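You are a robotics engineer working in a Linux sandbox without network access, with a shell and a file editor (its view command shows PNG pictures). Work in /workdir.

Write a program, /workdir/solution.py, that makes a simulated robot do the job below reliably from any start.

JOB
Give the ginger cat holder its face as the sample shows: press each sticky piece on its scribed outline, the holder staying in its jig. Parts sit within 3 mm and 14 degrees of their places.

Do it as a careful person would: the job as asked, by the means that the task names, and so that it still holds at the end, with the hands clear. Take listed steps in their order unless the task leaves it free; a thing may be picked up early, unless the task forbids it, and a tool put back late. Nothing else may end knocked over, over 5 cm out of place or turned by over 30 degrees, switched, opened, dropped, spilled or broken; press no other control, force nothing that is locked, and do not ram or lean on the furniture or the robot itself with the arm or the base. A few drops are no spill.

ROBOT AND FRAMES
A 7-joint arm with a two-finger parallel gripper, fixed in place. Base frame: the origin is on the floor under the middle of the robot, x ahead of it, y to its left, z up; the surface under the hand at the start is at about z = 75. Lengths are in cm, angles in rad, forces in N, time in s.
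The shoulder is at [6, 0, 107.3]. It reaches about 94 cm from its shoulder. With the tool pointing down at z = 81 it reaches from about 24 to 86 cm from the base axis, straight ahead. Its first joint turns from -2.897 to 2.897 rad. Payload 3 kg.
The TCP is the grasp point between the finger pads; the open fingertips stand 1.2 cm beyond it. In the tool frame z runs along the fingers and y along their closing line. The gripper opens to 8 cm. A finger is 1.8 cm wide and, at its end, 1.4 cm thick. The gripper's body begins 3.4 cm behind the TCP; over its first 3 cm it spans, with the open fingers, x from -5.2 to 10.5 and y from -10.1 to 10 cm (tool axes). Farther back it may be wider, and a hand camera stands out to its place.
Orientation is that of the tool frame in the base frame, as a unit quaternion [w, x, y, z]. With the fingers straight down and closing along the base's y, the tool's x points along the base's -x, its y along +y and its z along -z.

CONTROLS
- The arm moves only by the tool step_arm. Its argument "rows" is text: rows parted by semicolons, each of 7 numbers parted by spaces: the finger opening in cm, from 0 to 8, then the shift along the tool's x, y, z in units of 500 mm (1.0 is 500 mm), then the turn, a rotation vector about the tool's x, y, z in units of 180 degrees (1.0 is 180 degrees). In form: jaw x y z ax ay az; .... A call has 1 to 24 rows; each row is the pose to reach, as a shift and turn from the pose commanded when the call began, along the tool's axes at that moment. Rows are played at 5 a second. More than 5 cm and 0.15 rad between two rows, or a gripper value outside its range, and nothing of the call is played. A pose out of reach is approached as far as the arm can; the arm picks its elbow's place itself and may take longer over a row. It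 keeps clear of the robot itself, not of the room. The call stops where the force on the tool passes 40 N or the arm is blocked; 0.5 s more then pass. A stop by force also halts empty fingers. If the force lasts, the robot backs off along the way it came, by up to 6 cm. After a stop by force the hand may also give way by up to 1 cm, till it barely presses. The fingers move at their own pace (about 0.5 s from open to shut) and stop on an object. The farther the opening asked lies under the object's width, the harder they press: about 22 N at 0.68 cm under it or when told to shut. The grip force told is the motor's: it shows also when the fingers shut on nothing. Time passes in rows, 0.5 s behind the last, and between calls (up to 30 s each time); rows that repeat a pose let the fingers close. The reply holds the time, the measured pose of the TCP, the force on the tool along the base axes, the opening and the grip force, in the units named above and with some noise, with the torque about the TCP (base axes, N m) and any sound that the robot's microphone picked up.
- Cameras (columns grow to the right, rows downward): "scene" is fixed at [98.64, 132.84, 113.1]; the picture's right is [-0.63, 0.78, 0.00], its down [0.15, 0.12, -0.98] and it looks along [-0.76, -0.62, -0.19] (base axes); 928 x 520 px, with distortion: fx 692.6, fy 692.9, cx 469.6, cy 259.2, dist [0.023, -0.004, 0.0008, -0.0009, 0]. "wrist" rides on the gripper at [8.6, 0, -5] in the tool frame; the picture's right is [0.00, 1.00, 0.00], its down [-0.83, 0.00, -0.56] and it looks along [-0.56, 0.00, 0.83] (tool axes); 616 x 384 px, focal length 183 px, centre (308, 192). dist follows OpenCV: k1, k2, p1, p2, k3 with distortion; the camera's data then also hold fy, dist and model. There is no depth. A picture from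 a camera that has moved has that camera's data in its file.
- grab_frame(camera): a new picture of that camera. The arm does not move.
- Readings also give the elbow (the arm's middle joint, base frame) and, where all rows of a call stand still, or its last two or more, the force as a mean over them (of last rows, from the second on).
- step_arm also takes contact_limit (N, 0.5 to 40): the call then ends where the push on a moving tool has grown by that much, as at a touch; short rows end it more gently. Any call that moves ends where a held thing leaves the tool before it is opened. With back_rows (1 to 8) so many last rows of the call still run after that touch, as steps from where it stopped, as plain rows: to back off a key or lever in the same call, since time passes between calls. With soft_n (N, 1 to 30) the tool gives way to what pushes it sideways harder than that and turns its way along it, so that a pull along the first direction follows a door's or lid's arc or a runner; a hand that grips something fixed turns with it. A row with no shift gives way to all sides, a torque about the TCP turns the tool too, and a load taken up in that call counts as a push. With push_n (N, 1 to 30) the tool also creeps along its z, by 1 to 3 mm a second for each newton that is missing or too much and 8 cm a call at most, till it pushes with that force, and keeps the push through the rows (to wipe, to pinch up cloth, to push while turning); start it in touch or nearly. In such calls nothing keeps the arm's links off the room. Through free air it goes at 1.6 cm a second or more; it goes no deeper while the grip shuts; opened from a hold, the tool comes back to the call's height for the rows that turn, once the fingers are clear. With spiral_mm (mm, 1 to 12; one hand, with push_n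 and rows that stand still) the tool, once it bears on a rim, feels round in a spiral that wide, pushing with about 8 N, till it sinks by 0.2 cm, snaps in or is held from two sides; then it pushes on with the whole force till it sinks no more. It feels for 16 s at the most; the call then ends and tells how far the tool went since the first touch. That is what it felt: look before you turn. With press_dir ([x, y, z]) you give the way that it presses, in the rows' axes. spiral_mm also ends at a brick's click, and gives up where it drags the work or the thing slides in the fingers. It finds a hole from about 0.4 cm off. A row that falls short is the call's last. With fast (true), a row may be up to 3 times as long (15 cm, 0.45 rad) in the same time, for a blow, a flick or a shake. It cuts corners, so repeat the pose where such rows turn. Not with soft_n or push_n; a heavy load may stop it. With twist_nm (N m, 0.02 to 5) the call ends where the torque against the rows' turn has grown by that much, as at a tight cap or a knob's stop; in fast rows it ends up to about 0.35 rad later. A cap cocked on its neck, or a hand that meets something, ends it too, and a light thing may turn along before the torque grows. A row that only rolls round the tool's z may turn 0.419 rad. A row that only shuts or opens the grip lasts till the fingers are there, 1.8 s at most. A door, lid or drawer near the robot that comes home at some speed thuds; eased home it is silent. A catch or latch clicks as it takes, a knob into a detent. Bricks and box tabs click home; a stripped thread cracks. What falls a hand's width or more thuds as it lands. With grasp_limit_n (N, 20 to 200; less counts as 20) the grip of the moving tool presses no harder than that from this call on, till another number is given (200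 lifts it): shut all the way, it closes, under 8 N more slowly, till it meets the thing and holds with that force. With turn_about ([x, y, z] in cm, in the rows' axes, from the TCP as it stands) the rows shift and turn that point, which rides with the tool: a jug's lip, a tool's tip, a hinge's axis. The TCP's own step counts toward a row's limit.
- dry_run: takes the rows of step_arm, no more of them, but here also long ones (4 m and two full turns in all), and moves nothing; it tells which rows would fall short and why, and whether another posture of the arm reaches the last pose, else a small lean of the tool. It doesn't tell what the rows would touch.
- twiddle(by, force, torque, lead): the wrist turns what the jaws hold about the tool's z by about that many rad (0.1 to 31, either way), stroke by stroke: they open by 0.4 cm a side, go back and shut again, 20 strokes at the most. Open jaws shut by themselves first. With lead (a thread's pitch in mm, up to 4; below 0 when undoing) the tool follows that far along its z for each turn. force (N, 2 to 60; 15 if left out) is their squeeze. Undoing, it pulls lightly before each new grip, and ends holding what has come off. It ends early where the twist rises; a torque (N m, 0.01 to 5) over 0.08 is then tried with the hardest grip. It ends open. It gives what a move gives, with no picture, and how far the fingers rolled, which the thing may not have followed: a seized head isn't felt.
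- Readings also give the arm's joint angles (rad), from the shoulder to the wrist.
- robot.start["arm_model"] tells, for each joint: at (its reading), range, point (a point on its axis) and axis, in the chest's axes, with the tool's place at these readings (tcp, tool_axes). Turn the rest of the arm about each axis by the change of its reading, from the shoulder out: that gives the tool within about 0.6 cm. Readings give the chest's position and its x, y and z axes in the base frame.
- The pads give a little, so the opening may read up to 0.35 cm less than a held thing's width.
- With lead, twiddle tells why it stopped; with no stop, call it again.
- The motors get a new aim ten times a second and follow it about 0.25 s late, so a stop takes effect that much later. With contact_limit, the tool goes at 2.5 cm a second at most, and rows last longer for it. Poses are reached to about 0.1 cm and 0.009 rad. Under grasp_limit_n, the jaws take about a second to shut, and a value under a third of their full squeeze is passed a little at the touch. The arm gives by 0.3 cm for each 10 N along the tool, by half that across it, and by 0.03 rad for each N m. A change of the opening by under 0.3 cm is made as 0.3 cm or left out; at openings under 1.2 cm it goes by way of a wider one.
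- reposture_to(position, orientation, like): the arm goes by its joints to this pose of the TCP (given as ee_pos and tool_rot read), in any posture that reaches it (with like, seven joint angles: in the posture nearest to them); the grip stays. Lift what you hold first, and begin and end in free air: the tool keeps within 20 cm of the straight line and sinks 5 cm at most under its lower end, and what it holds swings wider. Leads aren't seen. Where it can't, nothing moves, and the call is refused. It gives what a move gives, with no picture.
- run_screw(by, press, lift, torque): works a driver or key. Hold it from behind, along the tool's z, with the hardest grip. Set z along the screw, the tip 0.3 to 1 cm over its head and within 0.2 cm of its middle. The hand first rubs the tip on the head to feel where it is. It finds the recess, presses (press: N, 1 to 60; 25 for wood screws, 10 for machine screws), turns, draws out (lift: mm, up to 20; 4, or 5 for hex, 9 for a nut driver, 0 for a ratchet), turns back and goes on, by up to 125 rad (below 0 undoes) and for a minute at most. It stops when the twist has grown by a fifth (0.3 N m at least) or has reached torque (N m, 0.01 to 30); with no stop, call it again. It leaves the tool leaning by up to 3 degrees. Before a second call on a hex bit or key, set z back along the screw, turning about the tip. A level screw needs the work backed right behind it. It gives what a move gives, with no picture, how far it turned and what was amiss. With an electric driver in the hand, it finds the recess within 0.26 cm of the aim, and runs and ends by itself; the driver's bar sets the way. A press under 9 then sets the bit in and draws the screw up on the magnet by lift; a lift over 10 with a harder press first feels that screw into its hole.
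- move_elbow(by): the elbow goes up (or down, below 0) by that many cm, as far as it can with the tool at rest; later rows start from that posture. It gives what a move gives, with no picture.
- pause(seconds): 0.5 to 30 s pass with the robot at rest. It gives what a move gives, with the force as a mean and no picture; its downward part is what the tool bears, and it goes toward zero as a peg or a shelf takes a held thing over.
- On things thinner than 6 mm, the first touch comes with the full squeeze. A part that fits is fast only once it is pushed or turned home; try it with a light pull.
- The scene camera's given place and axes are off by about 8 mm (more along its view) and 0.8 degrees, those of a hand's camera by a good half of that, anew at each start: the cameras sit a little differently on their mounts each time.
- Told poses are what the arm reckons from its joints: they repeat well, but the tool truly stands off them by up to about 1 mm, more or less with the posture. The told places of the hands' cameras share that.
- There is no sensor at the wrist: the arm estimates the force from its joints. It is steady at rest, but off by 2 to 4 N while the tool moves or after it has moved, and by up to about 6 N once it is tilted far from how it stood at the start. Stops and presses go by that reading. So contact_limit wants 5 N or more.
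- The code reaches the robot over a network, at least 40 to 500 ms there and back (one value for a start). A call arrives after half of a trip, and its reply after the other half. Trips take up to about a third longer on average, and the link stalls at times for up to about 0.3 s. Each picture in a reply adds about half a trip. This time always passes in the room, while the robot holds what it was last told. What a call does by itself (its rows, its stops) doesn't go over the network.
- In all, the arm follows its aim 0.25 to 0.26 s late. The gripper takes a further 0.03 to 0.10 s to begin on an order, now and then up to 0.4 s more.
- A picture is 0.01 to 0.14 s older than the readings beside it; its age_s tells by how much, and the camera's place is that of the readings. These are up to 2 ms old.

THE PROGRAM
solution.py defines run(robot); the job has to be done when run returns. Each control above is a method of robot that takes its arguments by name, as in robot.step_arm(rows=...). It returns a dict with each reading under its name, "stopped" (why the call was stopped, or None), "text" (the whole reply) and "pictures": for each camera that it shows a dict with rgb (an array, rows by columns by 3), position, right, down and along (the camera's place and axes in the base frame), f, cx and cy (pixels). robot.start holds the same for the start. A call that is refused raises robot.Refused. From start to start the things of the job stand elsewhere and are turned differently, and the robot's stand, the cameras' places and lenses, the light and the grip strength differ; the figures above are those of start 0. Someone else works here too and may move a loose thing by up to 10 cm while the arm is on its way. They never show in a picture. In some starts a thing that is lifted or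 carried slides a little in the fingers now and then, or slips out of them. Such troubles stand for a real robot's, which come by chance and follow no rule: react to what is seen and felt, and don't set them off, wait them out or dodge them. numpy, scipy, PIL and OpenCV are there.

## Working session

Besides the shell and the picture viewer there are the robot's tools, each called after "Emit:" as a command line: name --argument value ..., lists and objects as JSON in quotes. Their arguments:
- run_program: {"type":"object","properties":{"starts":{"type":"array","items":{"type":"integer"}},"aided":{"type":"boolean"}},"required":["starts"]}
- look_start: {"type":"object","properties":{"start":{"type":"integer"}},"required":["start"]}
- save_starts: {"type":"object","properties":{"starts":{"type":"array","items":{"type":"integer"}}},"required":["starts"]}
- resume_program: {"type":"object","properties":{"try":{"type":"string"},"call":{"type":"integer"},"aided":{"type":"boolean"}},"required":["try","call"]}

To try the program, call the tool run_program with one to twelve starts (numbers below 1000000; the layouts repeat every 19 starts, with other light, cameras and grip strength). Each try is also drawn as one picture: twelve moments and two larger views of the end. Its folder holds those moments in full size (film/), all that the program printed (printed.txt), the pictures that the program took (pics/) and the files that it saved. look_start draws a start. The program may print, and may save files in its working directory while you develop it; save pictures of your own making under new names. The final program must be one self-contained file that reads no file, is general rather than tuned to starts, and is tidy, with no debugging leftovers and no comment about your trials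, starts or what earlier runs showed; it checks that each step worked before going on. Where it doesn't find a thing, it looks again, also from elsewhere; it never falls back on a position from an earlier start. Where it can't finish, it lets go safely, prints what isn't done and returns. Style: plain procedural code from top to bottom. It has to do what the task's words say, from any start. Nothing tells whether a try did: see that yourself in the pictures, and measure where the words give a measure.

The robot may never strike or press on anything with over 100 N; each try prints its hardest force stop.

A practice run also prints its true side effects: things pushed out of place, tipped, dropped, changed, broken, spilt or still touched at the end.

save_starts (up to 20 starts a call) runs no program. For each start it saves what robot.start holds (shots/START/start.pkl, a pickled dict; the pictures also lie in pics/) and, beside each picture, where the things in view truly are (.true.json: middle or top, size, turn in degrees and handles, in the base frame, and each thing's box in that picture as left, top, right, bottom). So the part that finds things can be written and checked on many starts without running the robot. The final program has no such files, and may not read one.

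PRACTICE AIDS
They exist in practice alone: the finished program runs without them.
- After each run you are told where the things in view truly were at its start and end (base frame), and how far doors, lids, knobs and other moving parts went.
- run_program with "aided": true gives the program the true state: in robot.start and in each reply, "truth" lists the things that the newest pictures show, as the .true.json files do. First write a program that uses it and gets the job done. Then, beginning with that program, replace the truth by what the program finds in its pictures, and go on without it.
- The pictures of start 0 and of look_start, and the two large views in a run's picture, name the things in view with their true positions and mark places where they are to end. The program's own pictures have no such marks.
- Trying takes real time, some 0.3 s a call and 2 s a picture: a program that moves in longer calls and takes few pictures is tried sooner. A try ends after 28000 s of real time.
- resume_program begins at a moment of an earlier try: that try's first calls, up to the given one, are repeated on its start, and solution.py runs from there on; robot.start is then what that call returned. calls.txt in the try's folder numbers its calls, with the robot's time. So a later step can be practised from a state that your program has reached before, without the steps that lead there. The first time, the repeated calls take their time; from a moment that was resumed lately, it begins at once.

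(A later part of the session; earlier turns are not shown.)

View /workdir/pics/mw0.png

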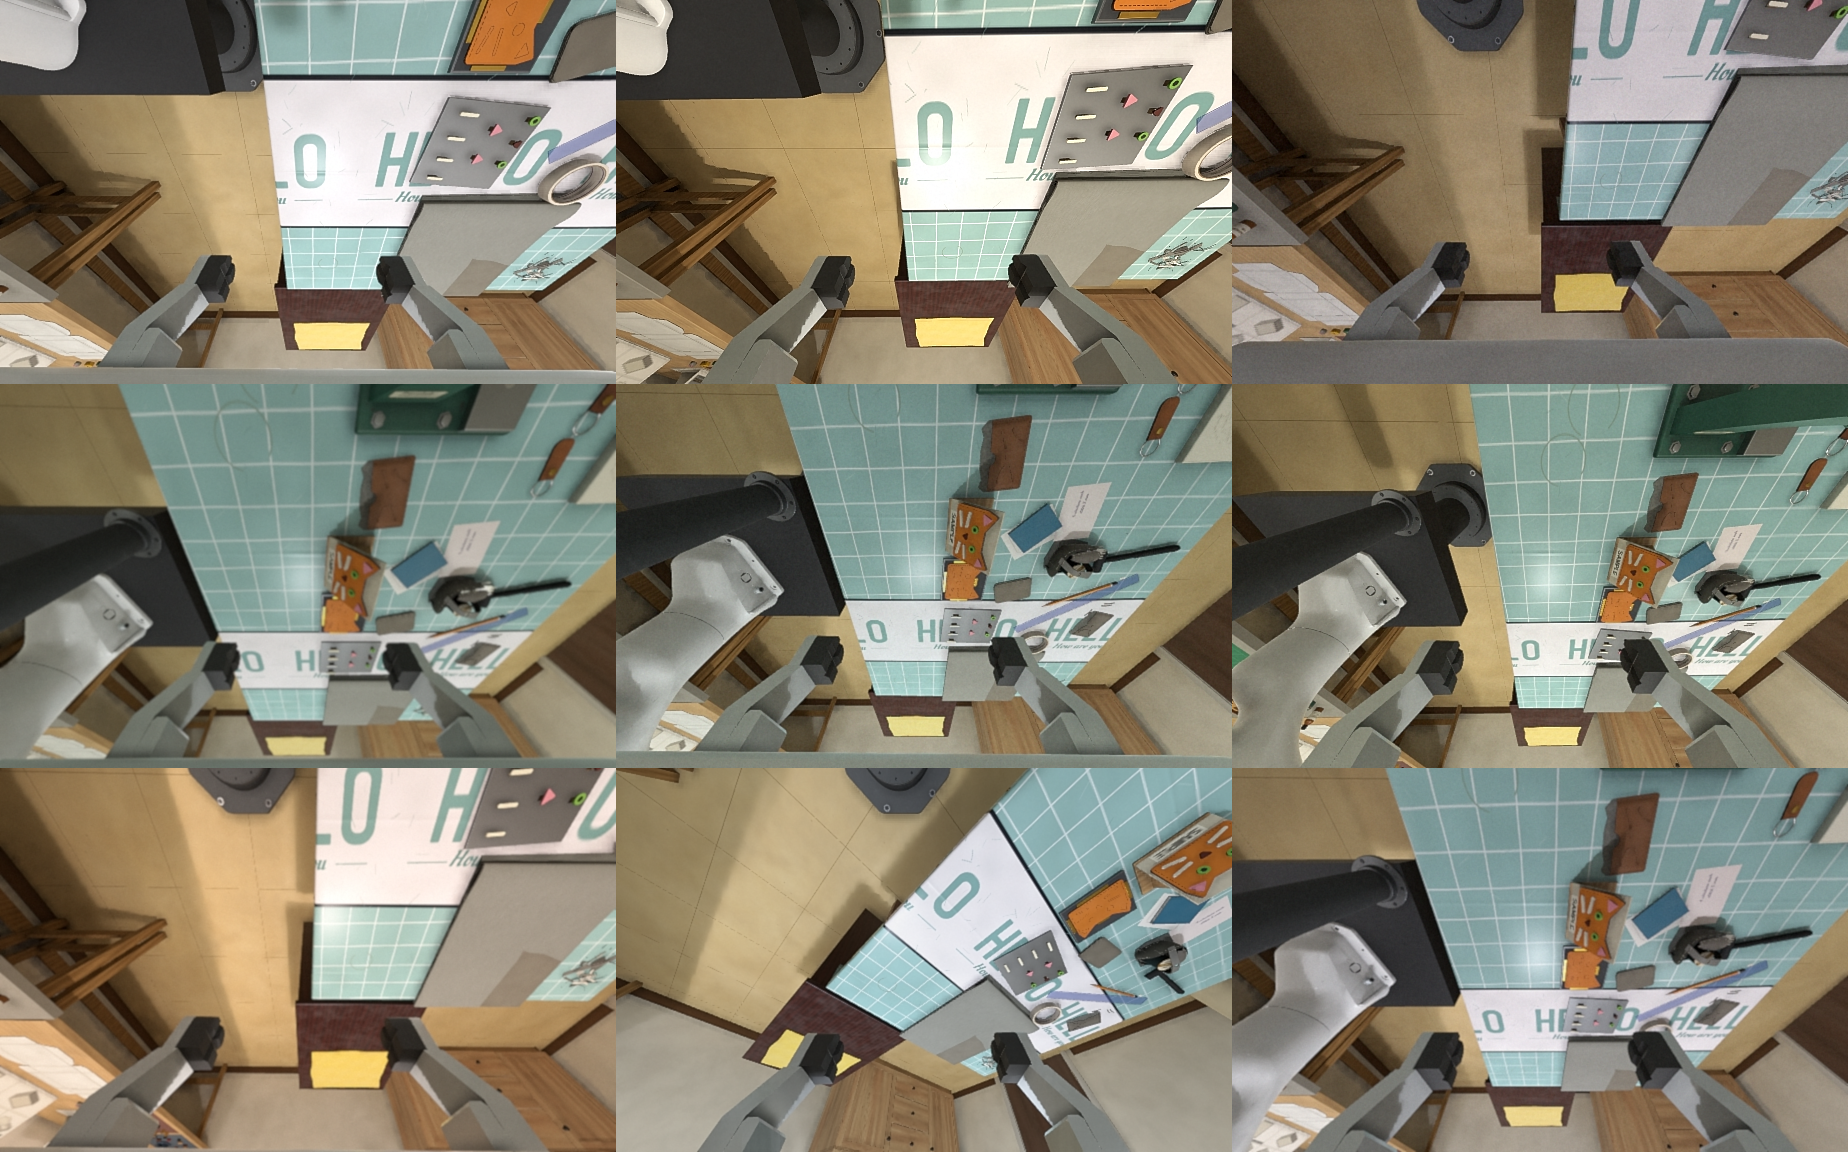

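View /workdir/pics/ms0.png

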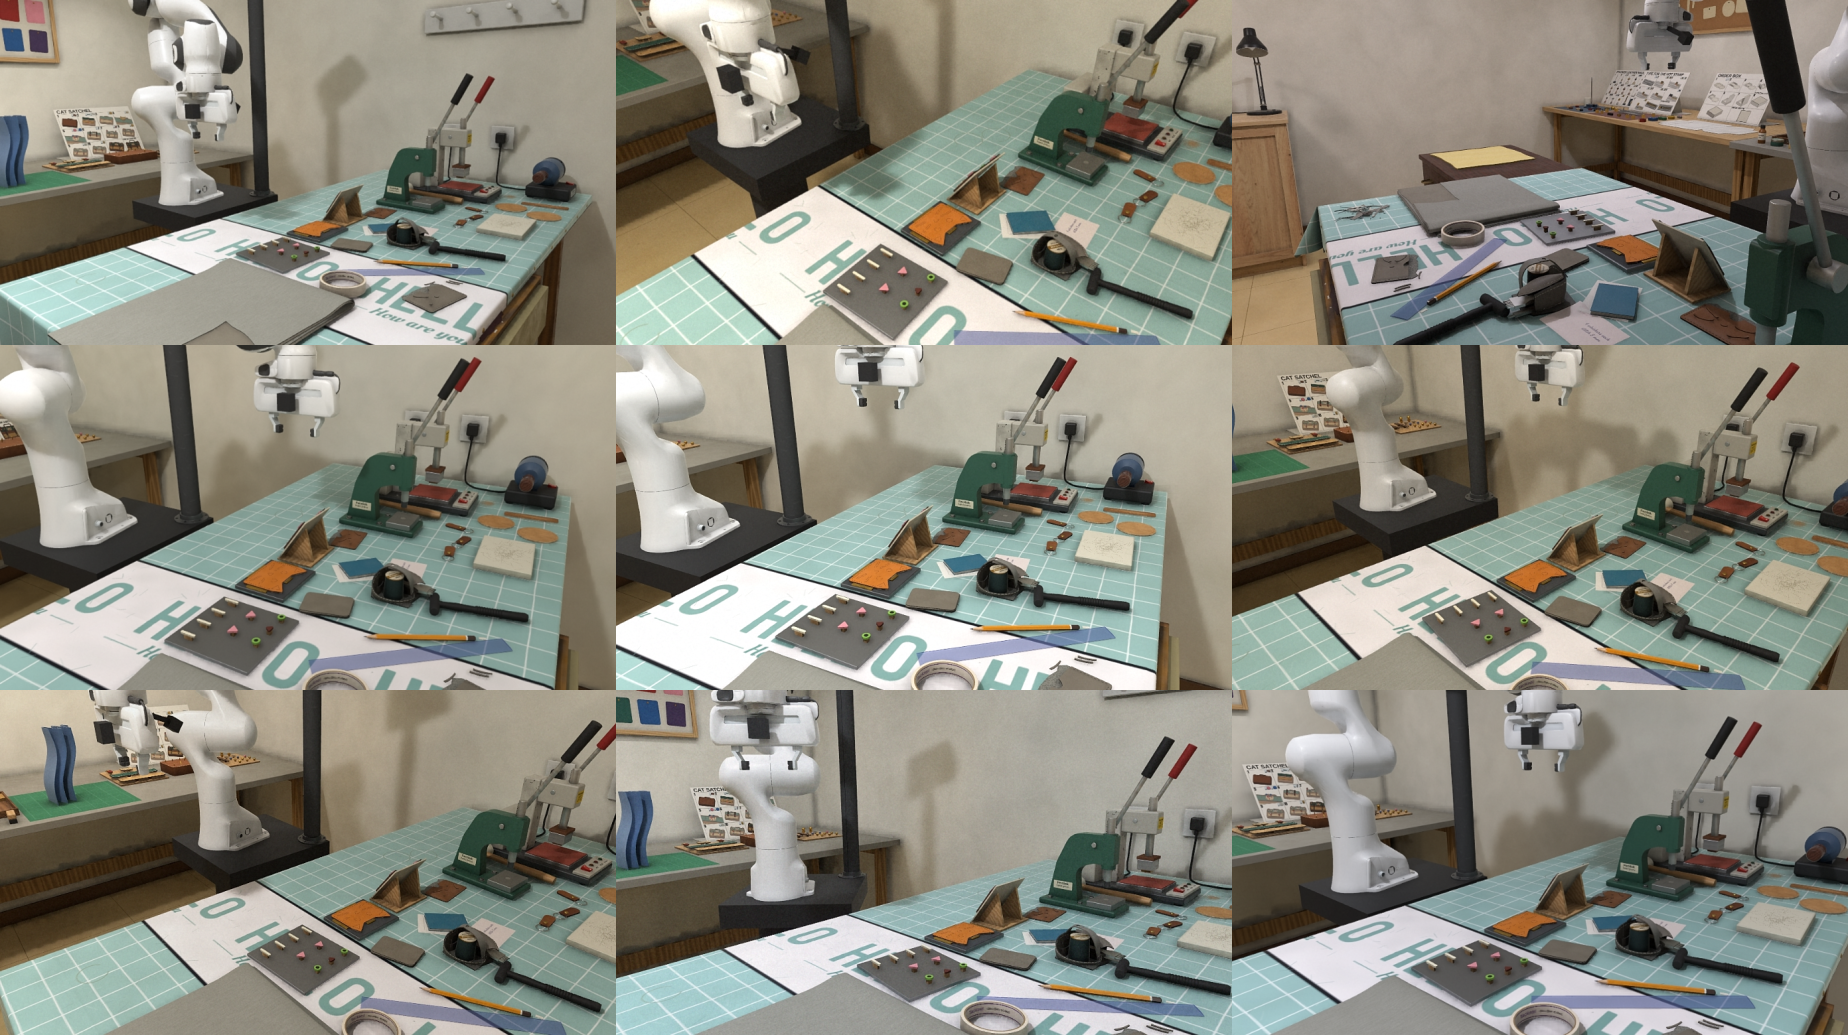

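View /workdir/pics/mw1.png

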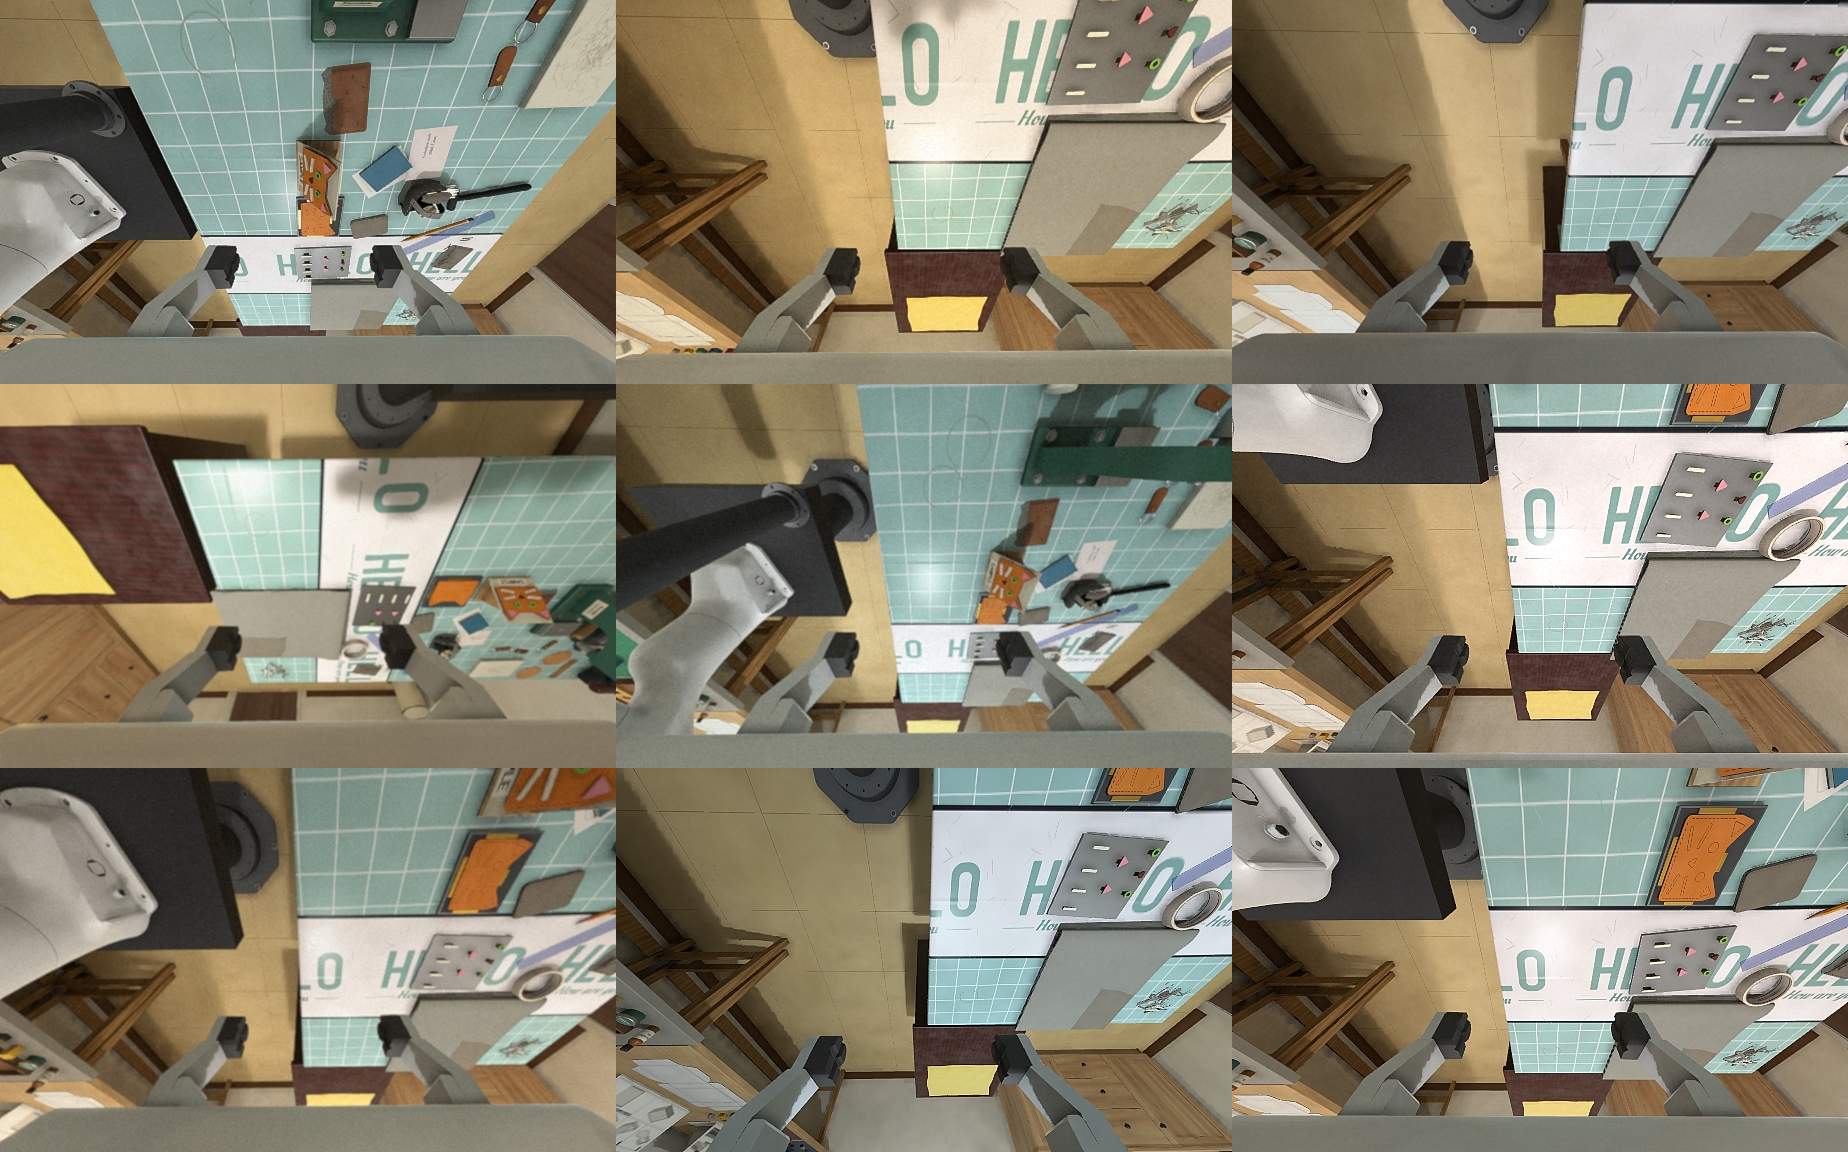

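View /workdir/pics/ms1.png

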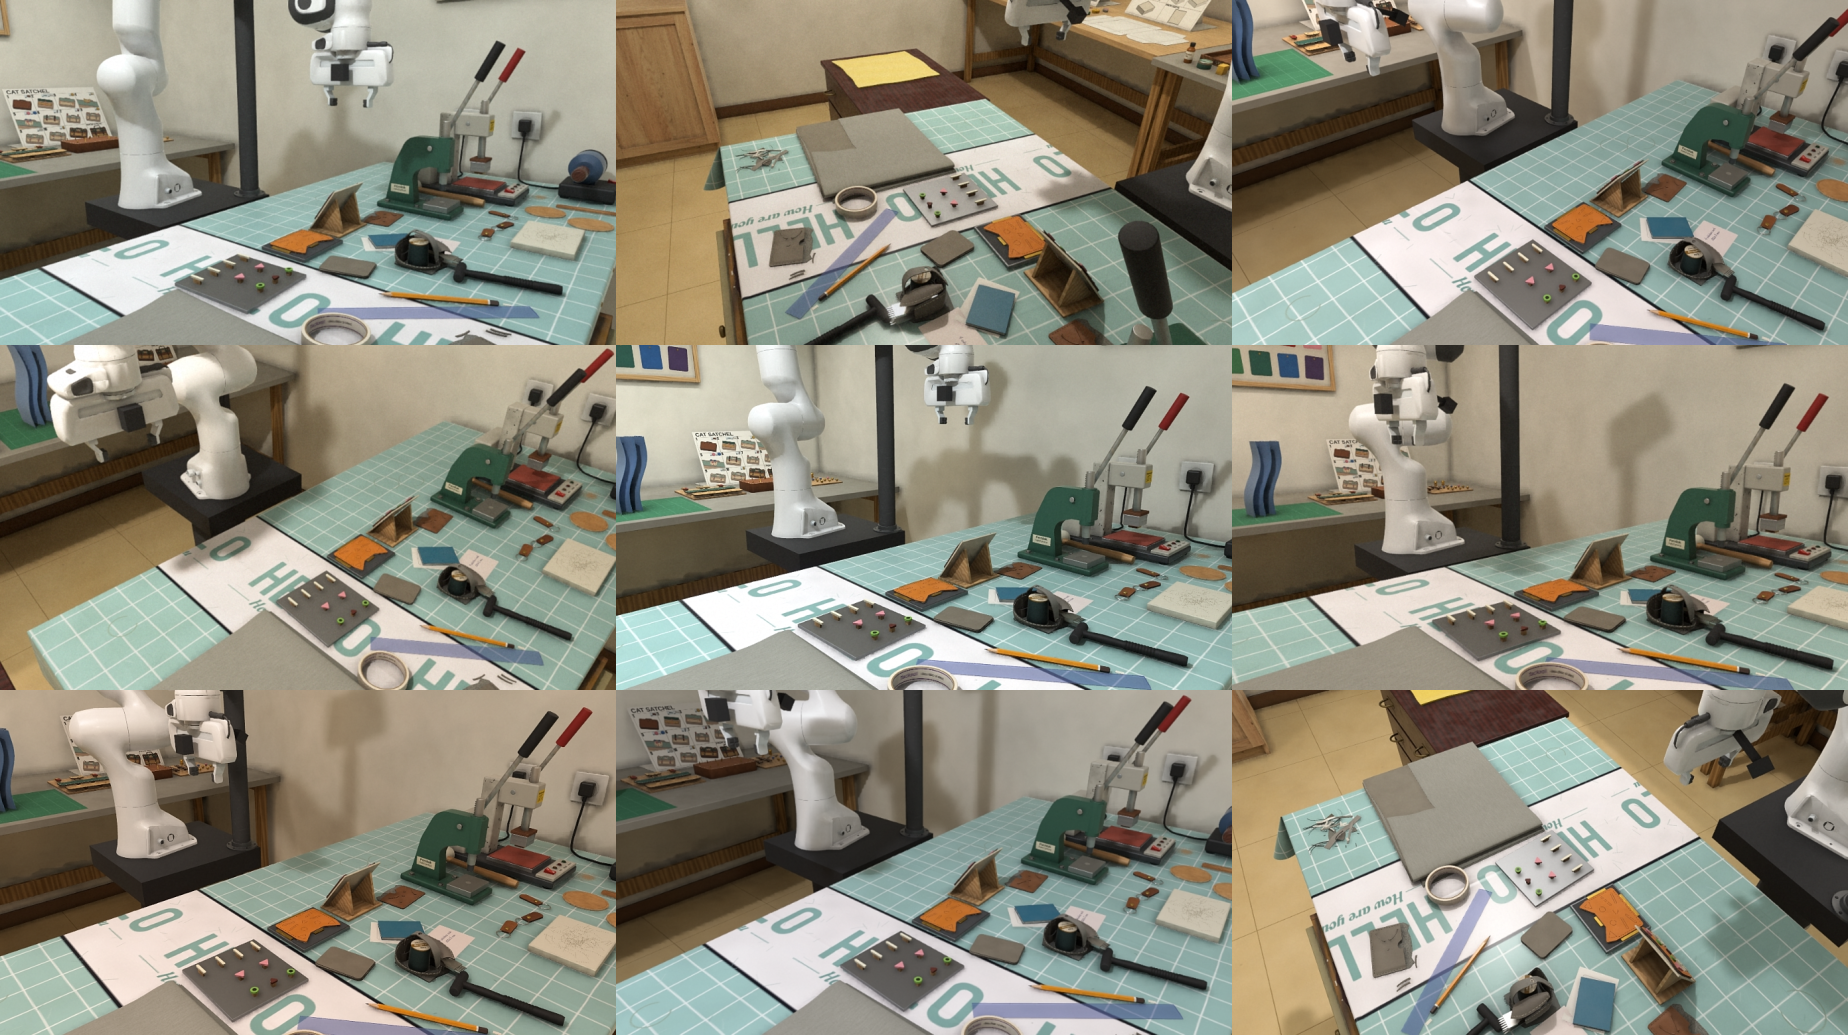

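```bash
cd /workdir; cat > tab2.py <<'E'
import pickle, json, numpy as np
from scipy.spatial.transform import Rotation as Rot
np.set_printoptions(precision=3,suppress=True,linewidth=200)
for i in range(19):
    s=pickle.load(open(f'shots/{i}/start.pkl','rb'))
    q=s['tool_rot'];R=Rot.from_quat([q[1],q[2],q[3],q[0]]).as_matrix();p=np.array(s['ee_pos'])
    w=s['pictures']['wrist']
    print(i,R.T@(w['position']-p),R.T@w['right'],R.T@w['along'],w['f'],w['cx'],w['cy'],[k for k in w if k in('dist','fy')], np.round(s['joint angles'],2))
E
python3 tab2.py
cat > solution.py <<'E'
import numpy as np, pickle
from scipy.spatial.transform import Rotation as Rot

def pose_of(r):
    q=r['tool_rot']
    return np.array(r['ee_pos'],float), Rot.from_quat([q[1],q[2],q[3],q[0]]).as_matrix()
def down(yaw,pitch=0.0):
    x=np.array([np.cos(yaw),np.sin(yaw),0]);z=np.array([0,0,-1.])
    return np.column_stack([x,np.cross(z,x),z])@Rot.from_rotvec([0,pitch,0]).as_matrix()
S={}
def move(robot,p,R,jaw,step=4.0,**kw):
    p0,R0=S['p'],S['R']
    d=R0.T@(np.array(p)-p0); rv=Rot.from_matrix(R0.T@R).as_rotvec()
    n=int(max(1,np.ceil(np.linalg.norm(d)/step),np.ceil(np.linalg.norm(rv)/0.14)))
    if n>24:
        move(robot,p0+R0@d/2,R0@Rot.from_rotvec(rv/2).as_matrix(),jaw,step)
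        return move(robot,p,R,jaw,step)
    rows=';'.join(' '.join('%.6f'%v for v in [jaw,*(d*k/n/50),*(rv*k/n/np.pi)]) for k in range(1,n+1))
    r=robot.step_arm(rows=rows,**kw)
    S['p'],S['R']=np.array(p,float),R
    print('cmd',np.round(p,2),r['text'].replace('\n',' | '),list(r.get('pictures',{})))
    return r
def run(robot):
    S['p'],S['R']=pose_of(robot.start)
    T={t['name']:t for t in robot.start['truth']}
    H=np.array(T['ginger cat holder']['centre']);P=np.array(T['patch rest']['centre'])
    log=[]
    def look(p,R,jaw=8):
        r=move(robot,p,R,jaw)
        g=robot.grab_frame(camera='wrist')
        print(g['text'].replace('\n',' | '))
        log.append(g)
    look([H[0],H[1]-5,98],down(-np.pi/2))
    look([H[0]-13,H[1]-2,92],down(-np.pi/2))
    look([H[0],H[1]+3,90],down(-np.pi/2))
    look([H[0],H[1],90],down(0))
    look([H[0]-1,H[1],84],down(0))
    look([H[0]+1,H[1],80],down(0))
    log.append(robot.grab_frame(camera='scene'))
    look([H[0]+1,H[1],88],down(0))
    look([P[0],P[1],88],down(-np.pi/2))
    look([P[0],P[1]+3,82],down(-np.pi/2))
    look([P[0],P[1]+3,80],down(-np.pi/2),2)
    look([P[0],P[1]-4,79.5],down(-np.pi/2),0)
    log.append(robot.grab_frame(camera='scene'))
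    look([P[0],P[1],90],down(-np.pi/2))
    pickle.dump(log,open('log.pkl','wb'))
E
```

```text
0 [ 8.65  0.09 -5.  ] [ 0.001  1.    -0.   ] [-0.56   0.001  0.828] 182.8 308.0 192.0 [] [ 1.14 -0.37  0.02  2.65  0.01  0.87  1.16]
1 [ 8.7   0.13 -4.98] [-0.     1.     0.001] [-0.562 -0.001  0.827] 182.8 308.0 192.0 [] [ 1.22 -0.27  0.    2.54  0.    0.87  1.22]
2 [ 8.52  0.01 -5.02] [-0.001  1.    -0.   ] [-0.562 -0.001  0.827] 182.8 308.0 192.0 [] [ 0.74 -0.38  0.02  2.43  0.01  1.09  0.75]
3 [ 8.7   0.04 -5.  ] [-0.  1. -0.] [-0.562 -0.     0.827] 182.8 308.0 192.0 [] [ 2.16  0.06 -0.1   2.18  0.01  0.91  2.06]
4 [ 8.64  0.1  -4.99] [ 0.001  1.    -0.002] [-0.563  0.002  0.827] 182.8 308.0 192.0 [] [ 1.45 -0.13  0.55  2.21  0.08  1.04  1.95]
5 [ 8.62  0.16 -4.99] [-0.001  1.    -0.002] [-0.562  0.001  0.827] 182.8 308.0 192.0 [] [ 2.1  -0.1  -0.04  2.2  -0.    1.04  2.06]
6 [ 8.47   0.003 -4.97 ] [0.001 1.    0.002] [-0.562 -0.001  0.827] 182.8 308.0 192.0 [] [ 0.71 -0.34  0.    2.4   0.    1.07  0.71]
7 [ 8.7   0.1  -4.97] [-0.  1.  0.] [-0.564 -0.     0.826] 182.8 308.0 192.0 [] [ 0.27 -0.64  0.02  2.6   0.01  1.18  0.28]
8 [ 8.64  -0.063 -5.   ] [0.001 1.    0.002] [-0.563 -0.001  0.827] 182.8 308.0 192.0 [] [ 1.44 -0.12  0.55  2.23  0.07  1.02  1.95]
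9 [ 8.6   0.11 -5.01] [0.    1.    0.001] [-0.562 -0.001  0.827] 182.8 308.0 192.0 [] [ 0.63 -0.18  0.    2.22  0.    1.11  0.64]
10 [ 8.59 -0.09 -4.99] [0.002 1.    0.   ] [-0.562  0.001  0.827] 182.8 308.0 192.0 [] [ 2.17  0.1  -0.25  2.08  0.03  0.97  1.9 ]
11 [ 8.59  0.05 -5.  ] [ 0.     1.    -0.001] [-0.563  0.001  0.827] 182.8 308.0 192.0 [] [ 0.82 -0.28  0.01  2.46  0.    0.97  0.82]
12 [ 8.67  0.1  -4.96] [-0.001  1.     0.   ] [-0.563 -0.001  0.826] 182.8 308.0 192.0 [] [ 0.44 -0.47  0.04  2.56  0.02  1.05  0.46]
13 [ 8.55  -0.073 -4.97 ] [-0.  1. -0.] [-0.564  0.     0.826] 182.8 308.0 192.0 [] [ 0.   -0.49 -0.85  2.35 -0.39  1.16 -0.62]
14 [ 8.71 -0.09 -4.97] [-0.  1.  0.] [-0.562 -0.     0.827] 182.8 308.0 192.0 [] [ 1.93 -0.13  0.11  2.18  0.02  1.09  2.03]
15 [ 8.72 -0.07 -4.97] [ 0.002  1.    -0.   ] [-0.562  0.001  0.827] 182.8 308.0 192.0 [] [ 1.15 -0.6   0.01  2.71  0.01  1.03  1.15]
16 [ 8.51  -0.07  -4.933] [-0.002  1.     0.002] [-0.562 -0.003  0.827] 182.8 308.0 192.0 [] [ 1.29 -0.5   0.29  2.69  0.17  0.94  1.44]
17 [ 8.72  0.09 -4.99] [-0.001  1.    -0.001] [-0.562  0.     0.827] 182.8 308.0 192.0 [] [ 0.66 -0.52 -0.02  2.53 -0.01  1.13  0.65]
18 [ 8.55   0.013 -4.99 ] [ 0.001  1.    -0.002] [-0.563  0.002  0.826] 182.8 308.0 192.0 [] [ 1.38 -0.36  0.03  2.67  0.01  0.83  1.4 ]
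```

Emit:
run_program --starts '[1]' --aided true

```text
start 1: the program ran to its end; ended at 33 s after 26 calls; force stops 0; side effects: none; picture: runs/003_start1/film.png
truly, at the start (base frame, cm): nose patch middle [18.4, 74.1, 76.6], turned 3.0 degrees; eye patch middle [14.8, 74.0, 76.6], turned 3.0 degrees; eye patch middle [21.9, 74.4, 76.6], turned 3.0 degrees; ear patch middle [16.8, 69.5, 76.6], turned 3.0 degrees; ear patch middle [21.6, 69.8, 76.6], turned 3.0 degrees; cream whisker middle [15.4, 63.8, 76.6], turned 93.0 degrees; cream whisker middle [19.0, 64.0, 76.6], turned 93.0 degrees; cream whisker middle [22.6, 64.2, 76.6], turned 93.0 degrees; cream whisker middle [26.1, 64.4, 76.6], turned 93.0 degrees; patch rest middle [20.5, 68.7, 75.7], turned 3.0 degrees; ginger cat holder middle [2.2, 65.9, 76.0], turned 0.0 degrees; steel jig plate middle [2.2, 66.0, 75.5], turned 0.0 degrees
truly, at the end (base frame, cm): nose patch middle [18.4, 74.1, 76.6], turned 3.0 degrees; eye patch middle [14.8, 74.0, 76.6], turned 3.0 degrees; eye patch middle [21.9, 74.4, 76.6], turned 3.0 degrees; ear patch middle [16.8, 69.5, 76.6], turned 3.0 degrees; ear patch middle [21.6, 69.8, 76.6], turned 3.0 degrees; cream whisker middle [15.4, 63.8, 76.6], turned 93.0 degrees; cream whisker middle [19.0, 64.0, 76.6], turned 93.0 degrees; cream whisker middle [22.6, 64.2, 76.6], turned 93.0 degrees; cream whisker middle [26.1, 64.4, 76.6], turned 93.0 degrees; patch rest middle [20.5, 68.7, 75.7], turned 3.0 degrees; leather patch middle [5.6, 78.7, 75.4], turned -164.0 degrees; leather patch middle [5.4, 78.7, 75.6], turned -165.0 degrees; ginger cat holder middle [2.2, 65.9, 76.0], turned 0.0 degrees; leather patch middle [5.6, 78.7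, 75.2], turned -163.0 degrees; leather patch middle [5.2, 78.8, 75.3], turned -166.0 degrees; steel jig plate middle [2.2, 66.0, 75.5], turned 0.0 degrees
 0.01, 107.31] | chest axes: [[1.0, 0.0, 0.0], [0.0, 1.0, -0.0001], [0.0, 0.0001, 1.0]] []
taken
cmd [20.5 68.7 88. ] clock: 23.1 | ee_pos: [20.46, 68.68, 88.0] | tool_rot: [-0.001, -0.705, 0.709, -0.003] | force: [-1.1, -0.2, -1.5] | moment: [0.03, -0.23, 0.02] | finger_gap: 7.99 | grasp_force: 0.0 | joint angles: [1.258, 0.693, 0.127, 1.56, -0.106, 0.899, -0.143] | elbow: [13.09, 25.52, 126.4] | joints allow a turn about the tool's z of: [2.618, -3.84] | chest position: [-0.01, 0.0, 107.31] | chest axes: [[1.0, 0.0, 0.0], [0.0, 1.0, 0.0], [0.0, 0.0, 1.0]] []
taken
cmd [20.5 71.7 82. ] clock: 25.2 | ee_pos: [20.48, 71.69, 82.06] | tool_rot: [0.001, -0.707, 0.707, -0.001] | force: [-1.2, -0.6, -1.7] | moment: [0.1, -0.08, 0.02] | finger_gap: 7.99 | grasp_force: 0.0 | joint angles: [1.279, 0.885, 0.122, 1.386, -0.126, 0.878, -0.134] | elbow: [13.61, 28.7, 120.99] | joints allow a turn about the tool's z of: [2.618, -3.84] | chest position: [-0.01, -0.01, 107.31] | chest axes: [[1.0, 0.0, 0.0], [0.0, 1.0, 0.0001], [0.0, -0.0001, 1.0]] []
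taken
cmd [20.5 71.7 80. ] clock: 27.6 | ee_pos: [20.48, 71.68, 80.02] | tool_rot: [0.001, -0.707, 0.707, 0.0] | force: [-0.8, -1.5, -1.5] | moment: [0.14, -0.09, -0.19] | finger_gap: 1.98 | grasp_force: 0.2 | joint angles: [1.279, 0.92, 0.12, 1.381, -0.129, 0.846, -0.133] | elbow: [13.69, 29.09, 119.92] | joints allow a turn about the tool's z of: [2.618, -3.84] | chest position: [-0.01, 0.0, 107.31] | chest axes: [[1.0, 0.0, 0.0], [0.0, 1.0, 0.0], [0.0, 0.0, 1.0]] []
taken
cmd [20.5 64.7 79.5] clock: 29.6 | ee_pos: [20.46, 64.67, 79.5] | tool_rot: [-0.003, 0.707, -0.707, -0.001] | force: [-1.4, 0.5, -2.0] | moment: [0.03, -0.13, 0.06] | finger_gap: 0.0 | grasp_force: 17.2 | joint angles: [1.234, 0.735, 0.126, 1.747, -0.14, 0.661, -0.133] | elbow: [14.01, 26.08, 125.29] | joints allow a turn about the tool's z of: [2.793, -4.014] | chest position: [-0.01, 0.01, 107.31] | chest axes: [[1.0, 0.0, 0.0], [0.0, 1.0, -0.0001], [0.0, 0.0001, 1.0]] []
taken
cmd [20.5 68.7 90. ] clock: 32.5 | ee_pos: [20.44, 68.64, 89.94] | tool_rot: [0.001, -0.707, 0.707, 0.0] | force: [-1.5, 0.2, -3.0] | moment: [-0.09, -0.08, 0.04] | finger_gap: 7.99 | grasp_force: 0.0 | joint angles: [1.234, 0.661, 0.157, 1.566, -0.122, 0.925, -0.138] | elbow: [13.29, 24.81, 127.21] | joints allow a turn about the tool's z of: [2.618, -3.84] | chest position: [-0.01, 0.01, 107.31] | chest axes: [[1.0, 0.0, 0.0], [0.0, 1.0, -0.0001], [0.0, 0.0001, 1.0]] []
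taken
```

```bash
cd /workdir; ls runs/003_start1 runs/003_start1/pics | tr '\n' ' '; cat runs/003_start1/calls.txt | cut -c1-150 | head -8; cat > mont.py <<'E'
import sys,cv2,numpy as np
out=sys.argv[1];cols=int(sys.argv[2]);sc=float(sys.argv[3])
ims=[cv2.resize(cv2.imread(f),None,fx=sc,fy=sc,interpolation=cv2.INTER_CUBIC) for f in sys.argv[4:]]
h=max(i.shape[0] for i in ims);w=max(i.shape[1] for i in ims)
ims=[cv2.copyMakeBorder(i,0,h-i.shape[0],0,w-i.shape[1],0) for i in ims]
while len(ims)%cols: ims.append(ims[0]*0)
cv2.imwrite(out,np.vstack([np.hstack(ims[k:k+cols]) for k in range(0,len(ims),cols)]))
E
python3 mont.py pics/a.png 3 1 runs/003_start1/pics/*wrist.png
```

```text
runs/003_start1: calls.txt film film.png log.pkl pics printed.txt solution.py  runs/003_start1/pics: 000_scene.json 000_scene.png 000_wrist.json 000_wrist.png 002_wrist.json 002_wrist.png 005_wrist.json 005_wrist.png 007_wrist.json 007_wrist.png 010_wrist.json 010_wrist.png 012_wrist.json 012_wrist.png 014_wrist.json 014_wrist.png 015_scene.json 015_scene.png 017_wrist.json 017_wrist.png 020_wrist.json 020_wrist.png 022_wrist.json 022_wrist.png 024_wrist.json 024_wrist.png 027_wrist.json 027_wrist.png 028_scene.json 028_scene.png 030_wrist.json 030_wrist.png 1 3.1 s step_arm
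2 3.6 s grab_frame
3 5.5 s step_arm
4 6.0 s grab_frame
5 8.2 s step_arm
6 8.7 s grab_frame
7 12.3 s step_arm
8 12.8 s grab_frame
```

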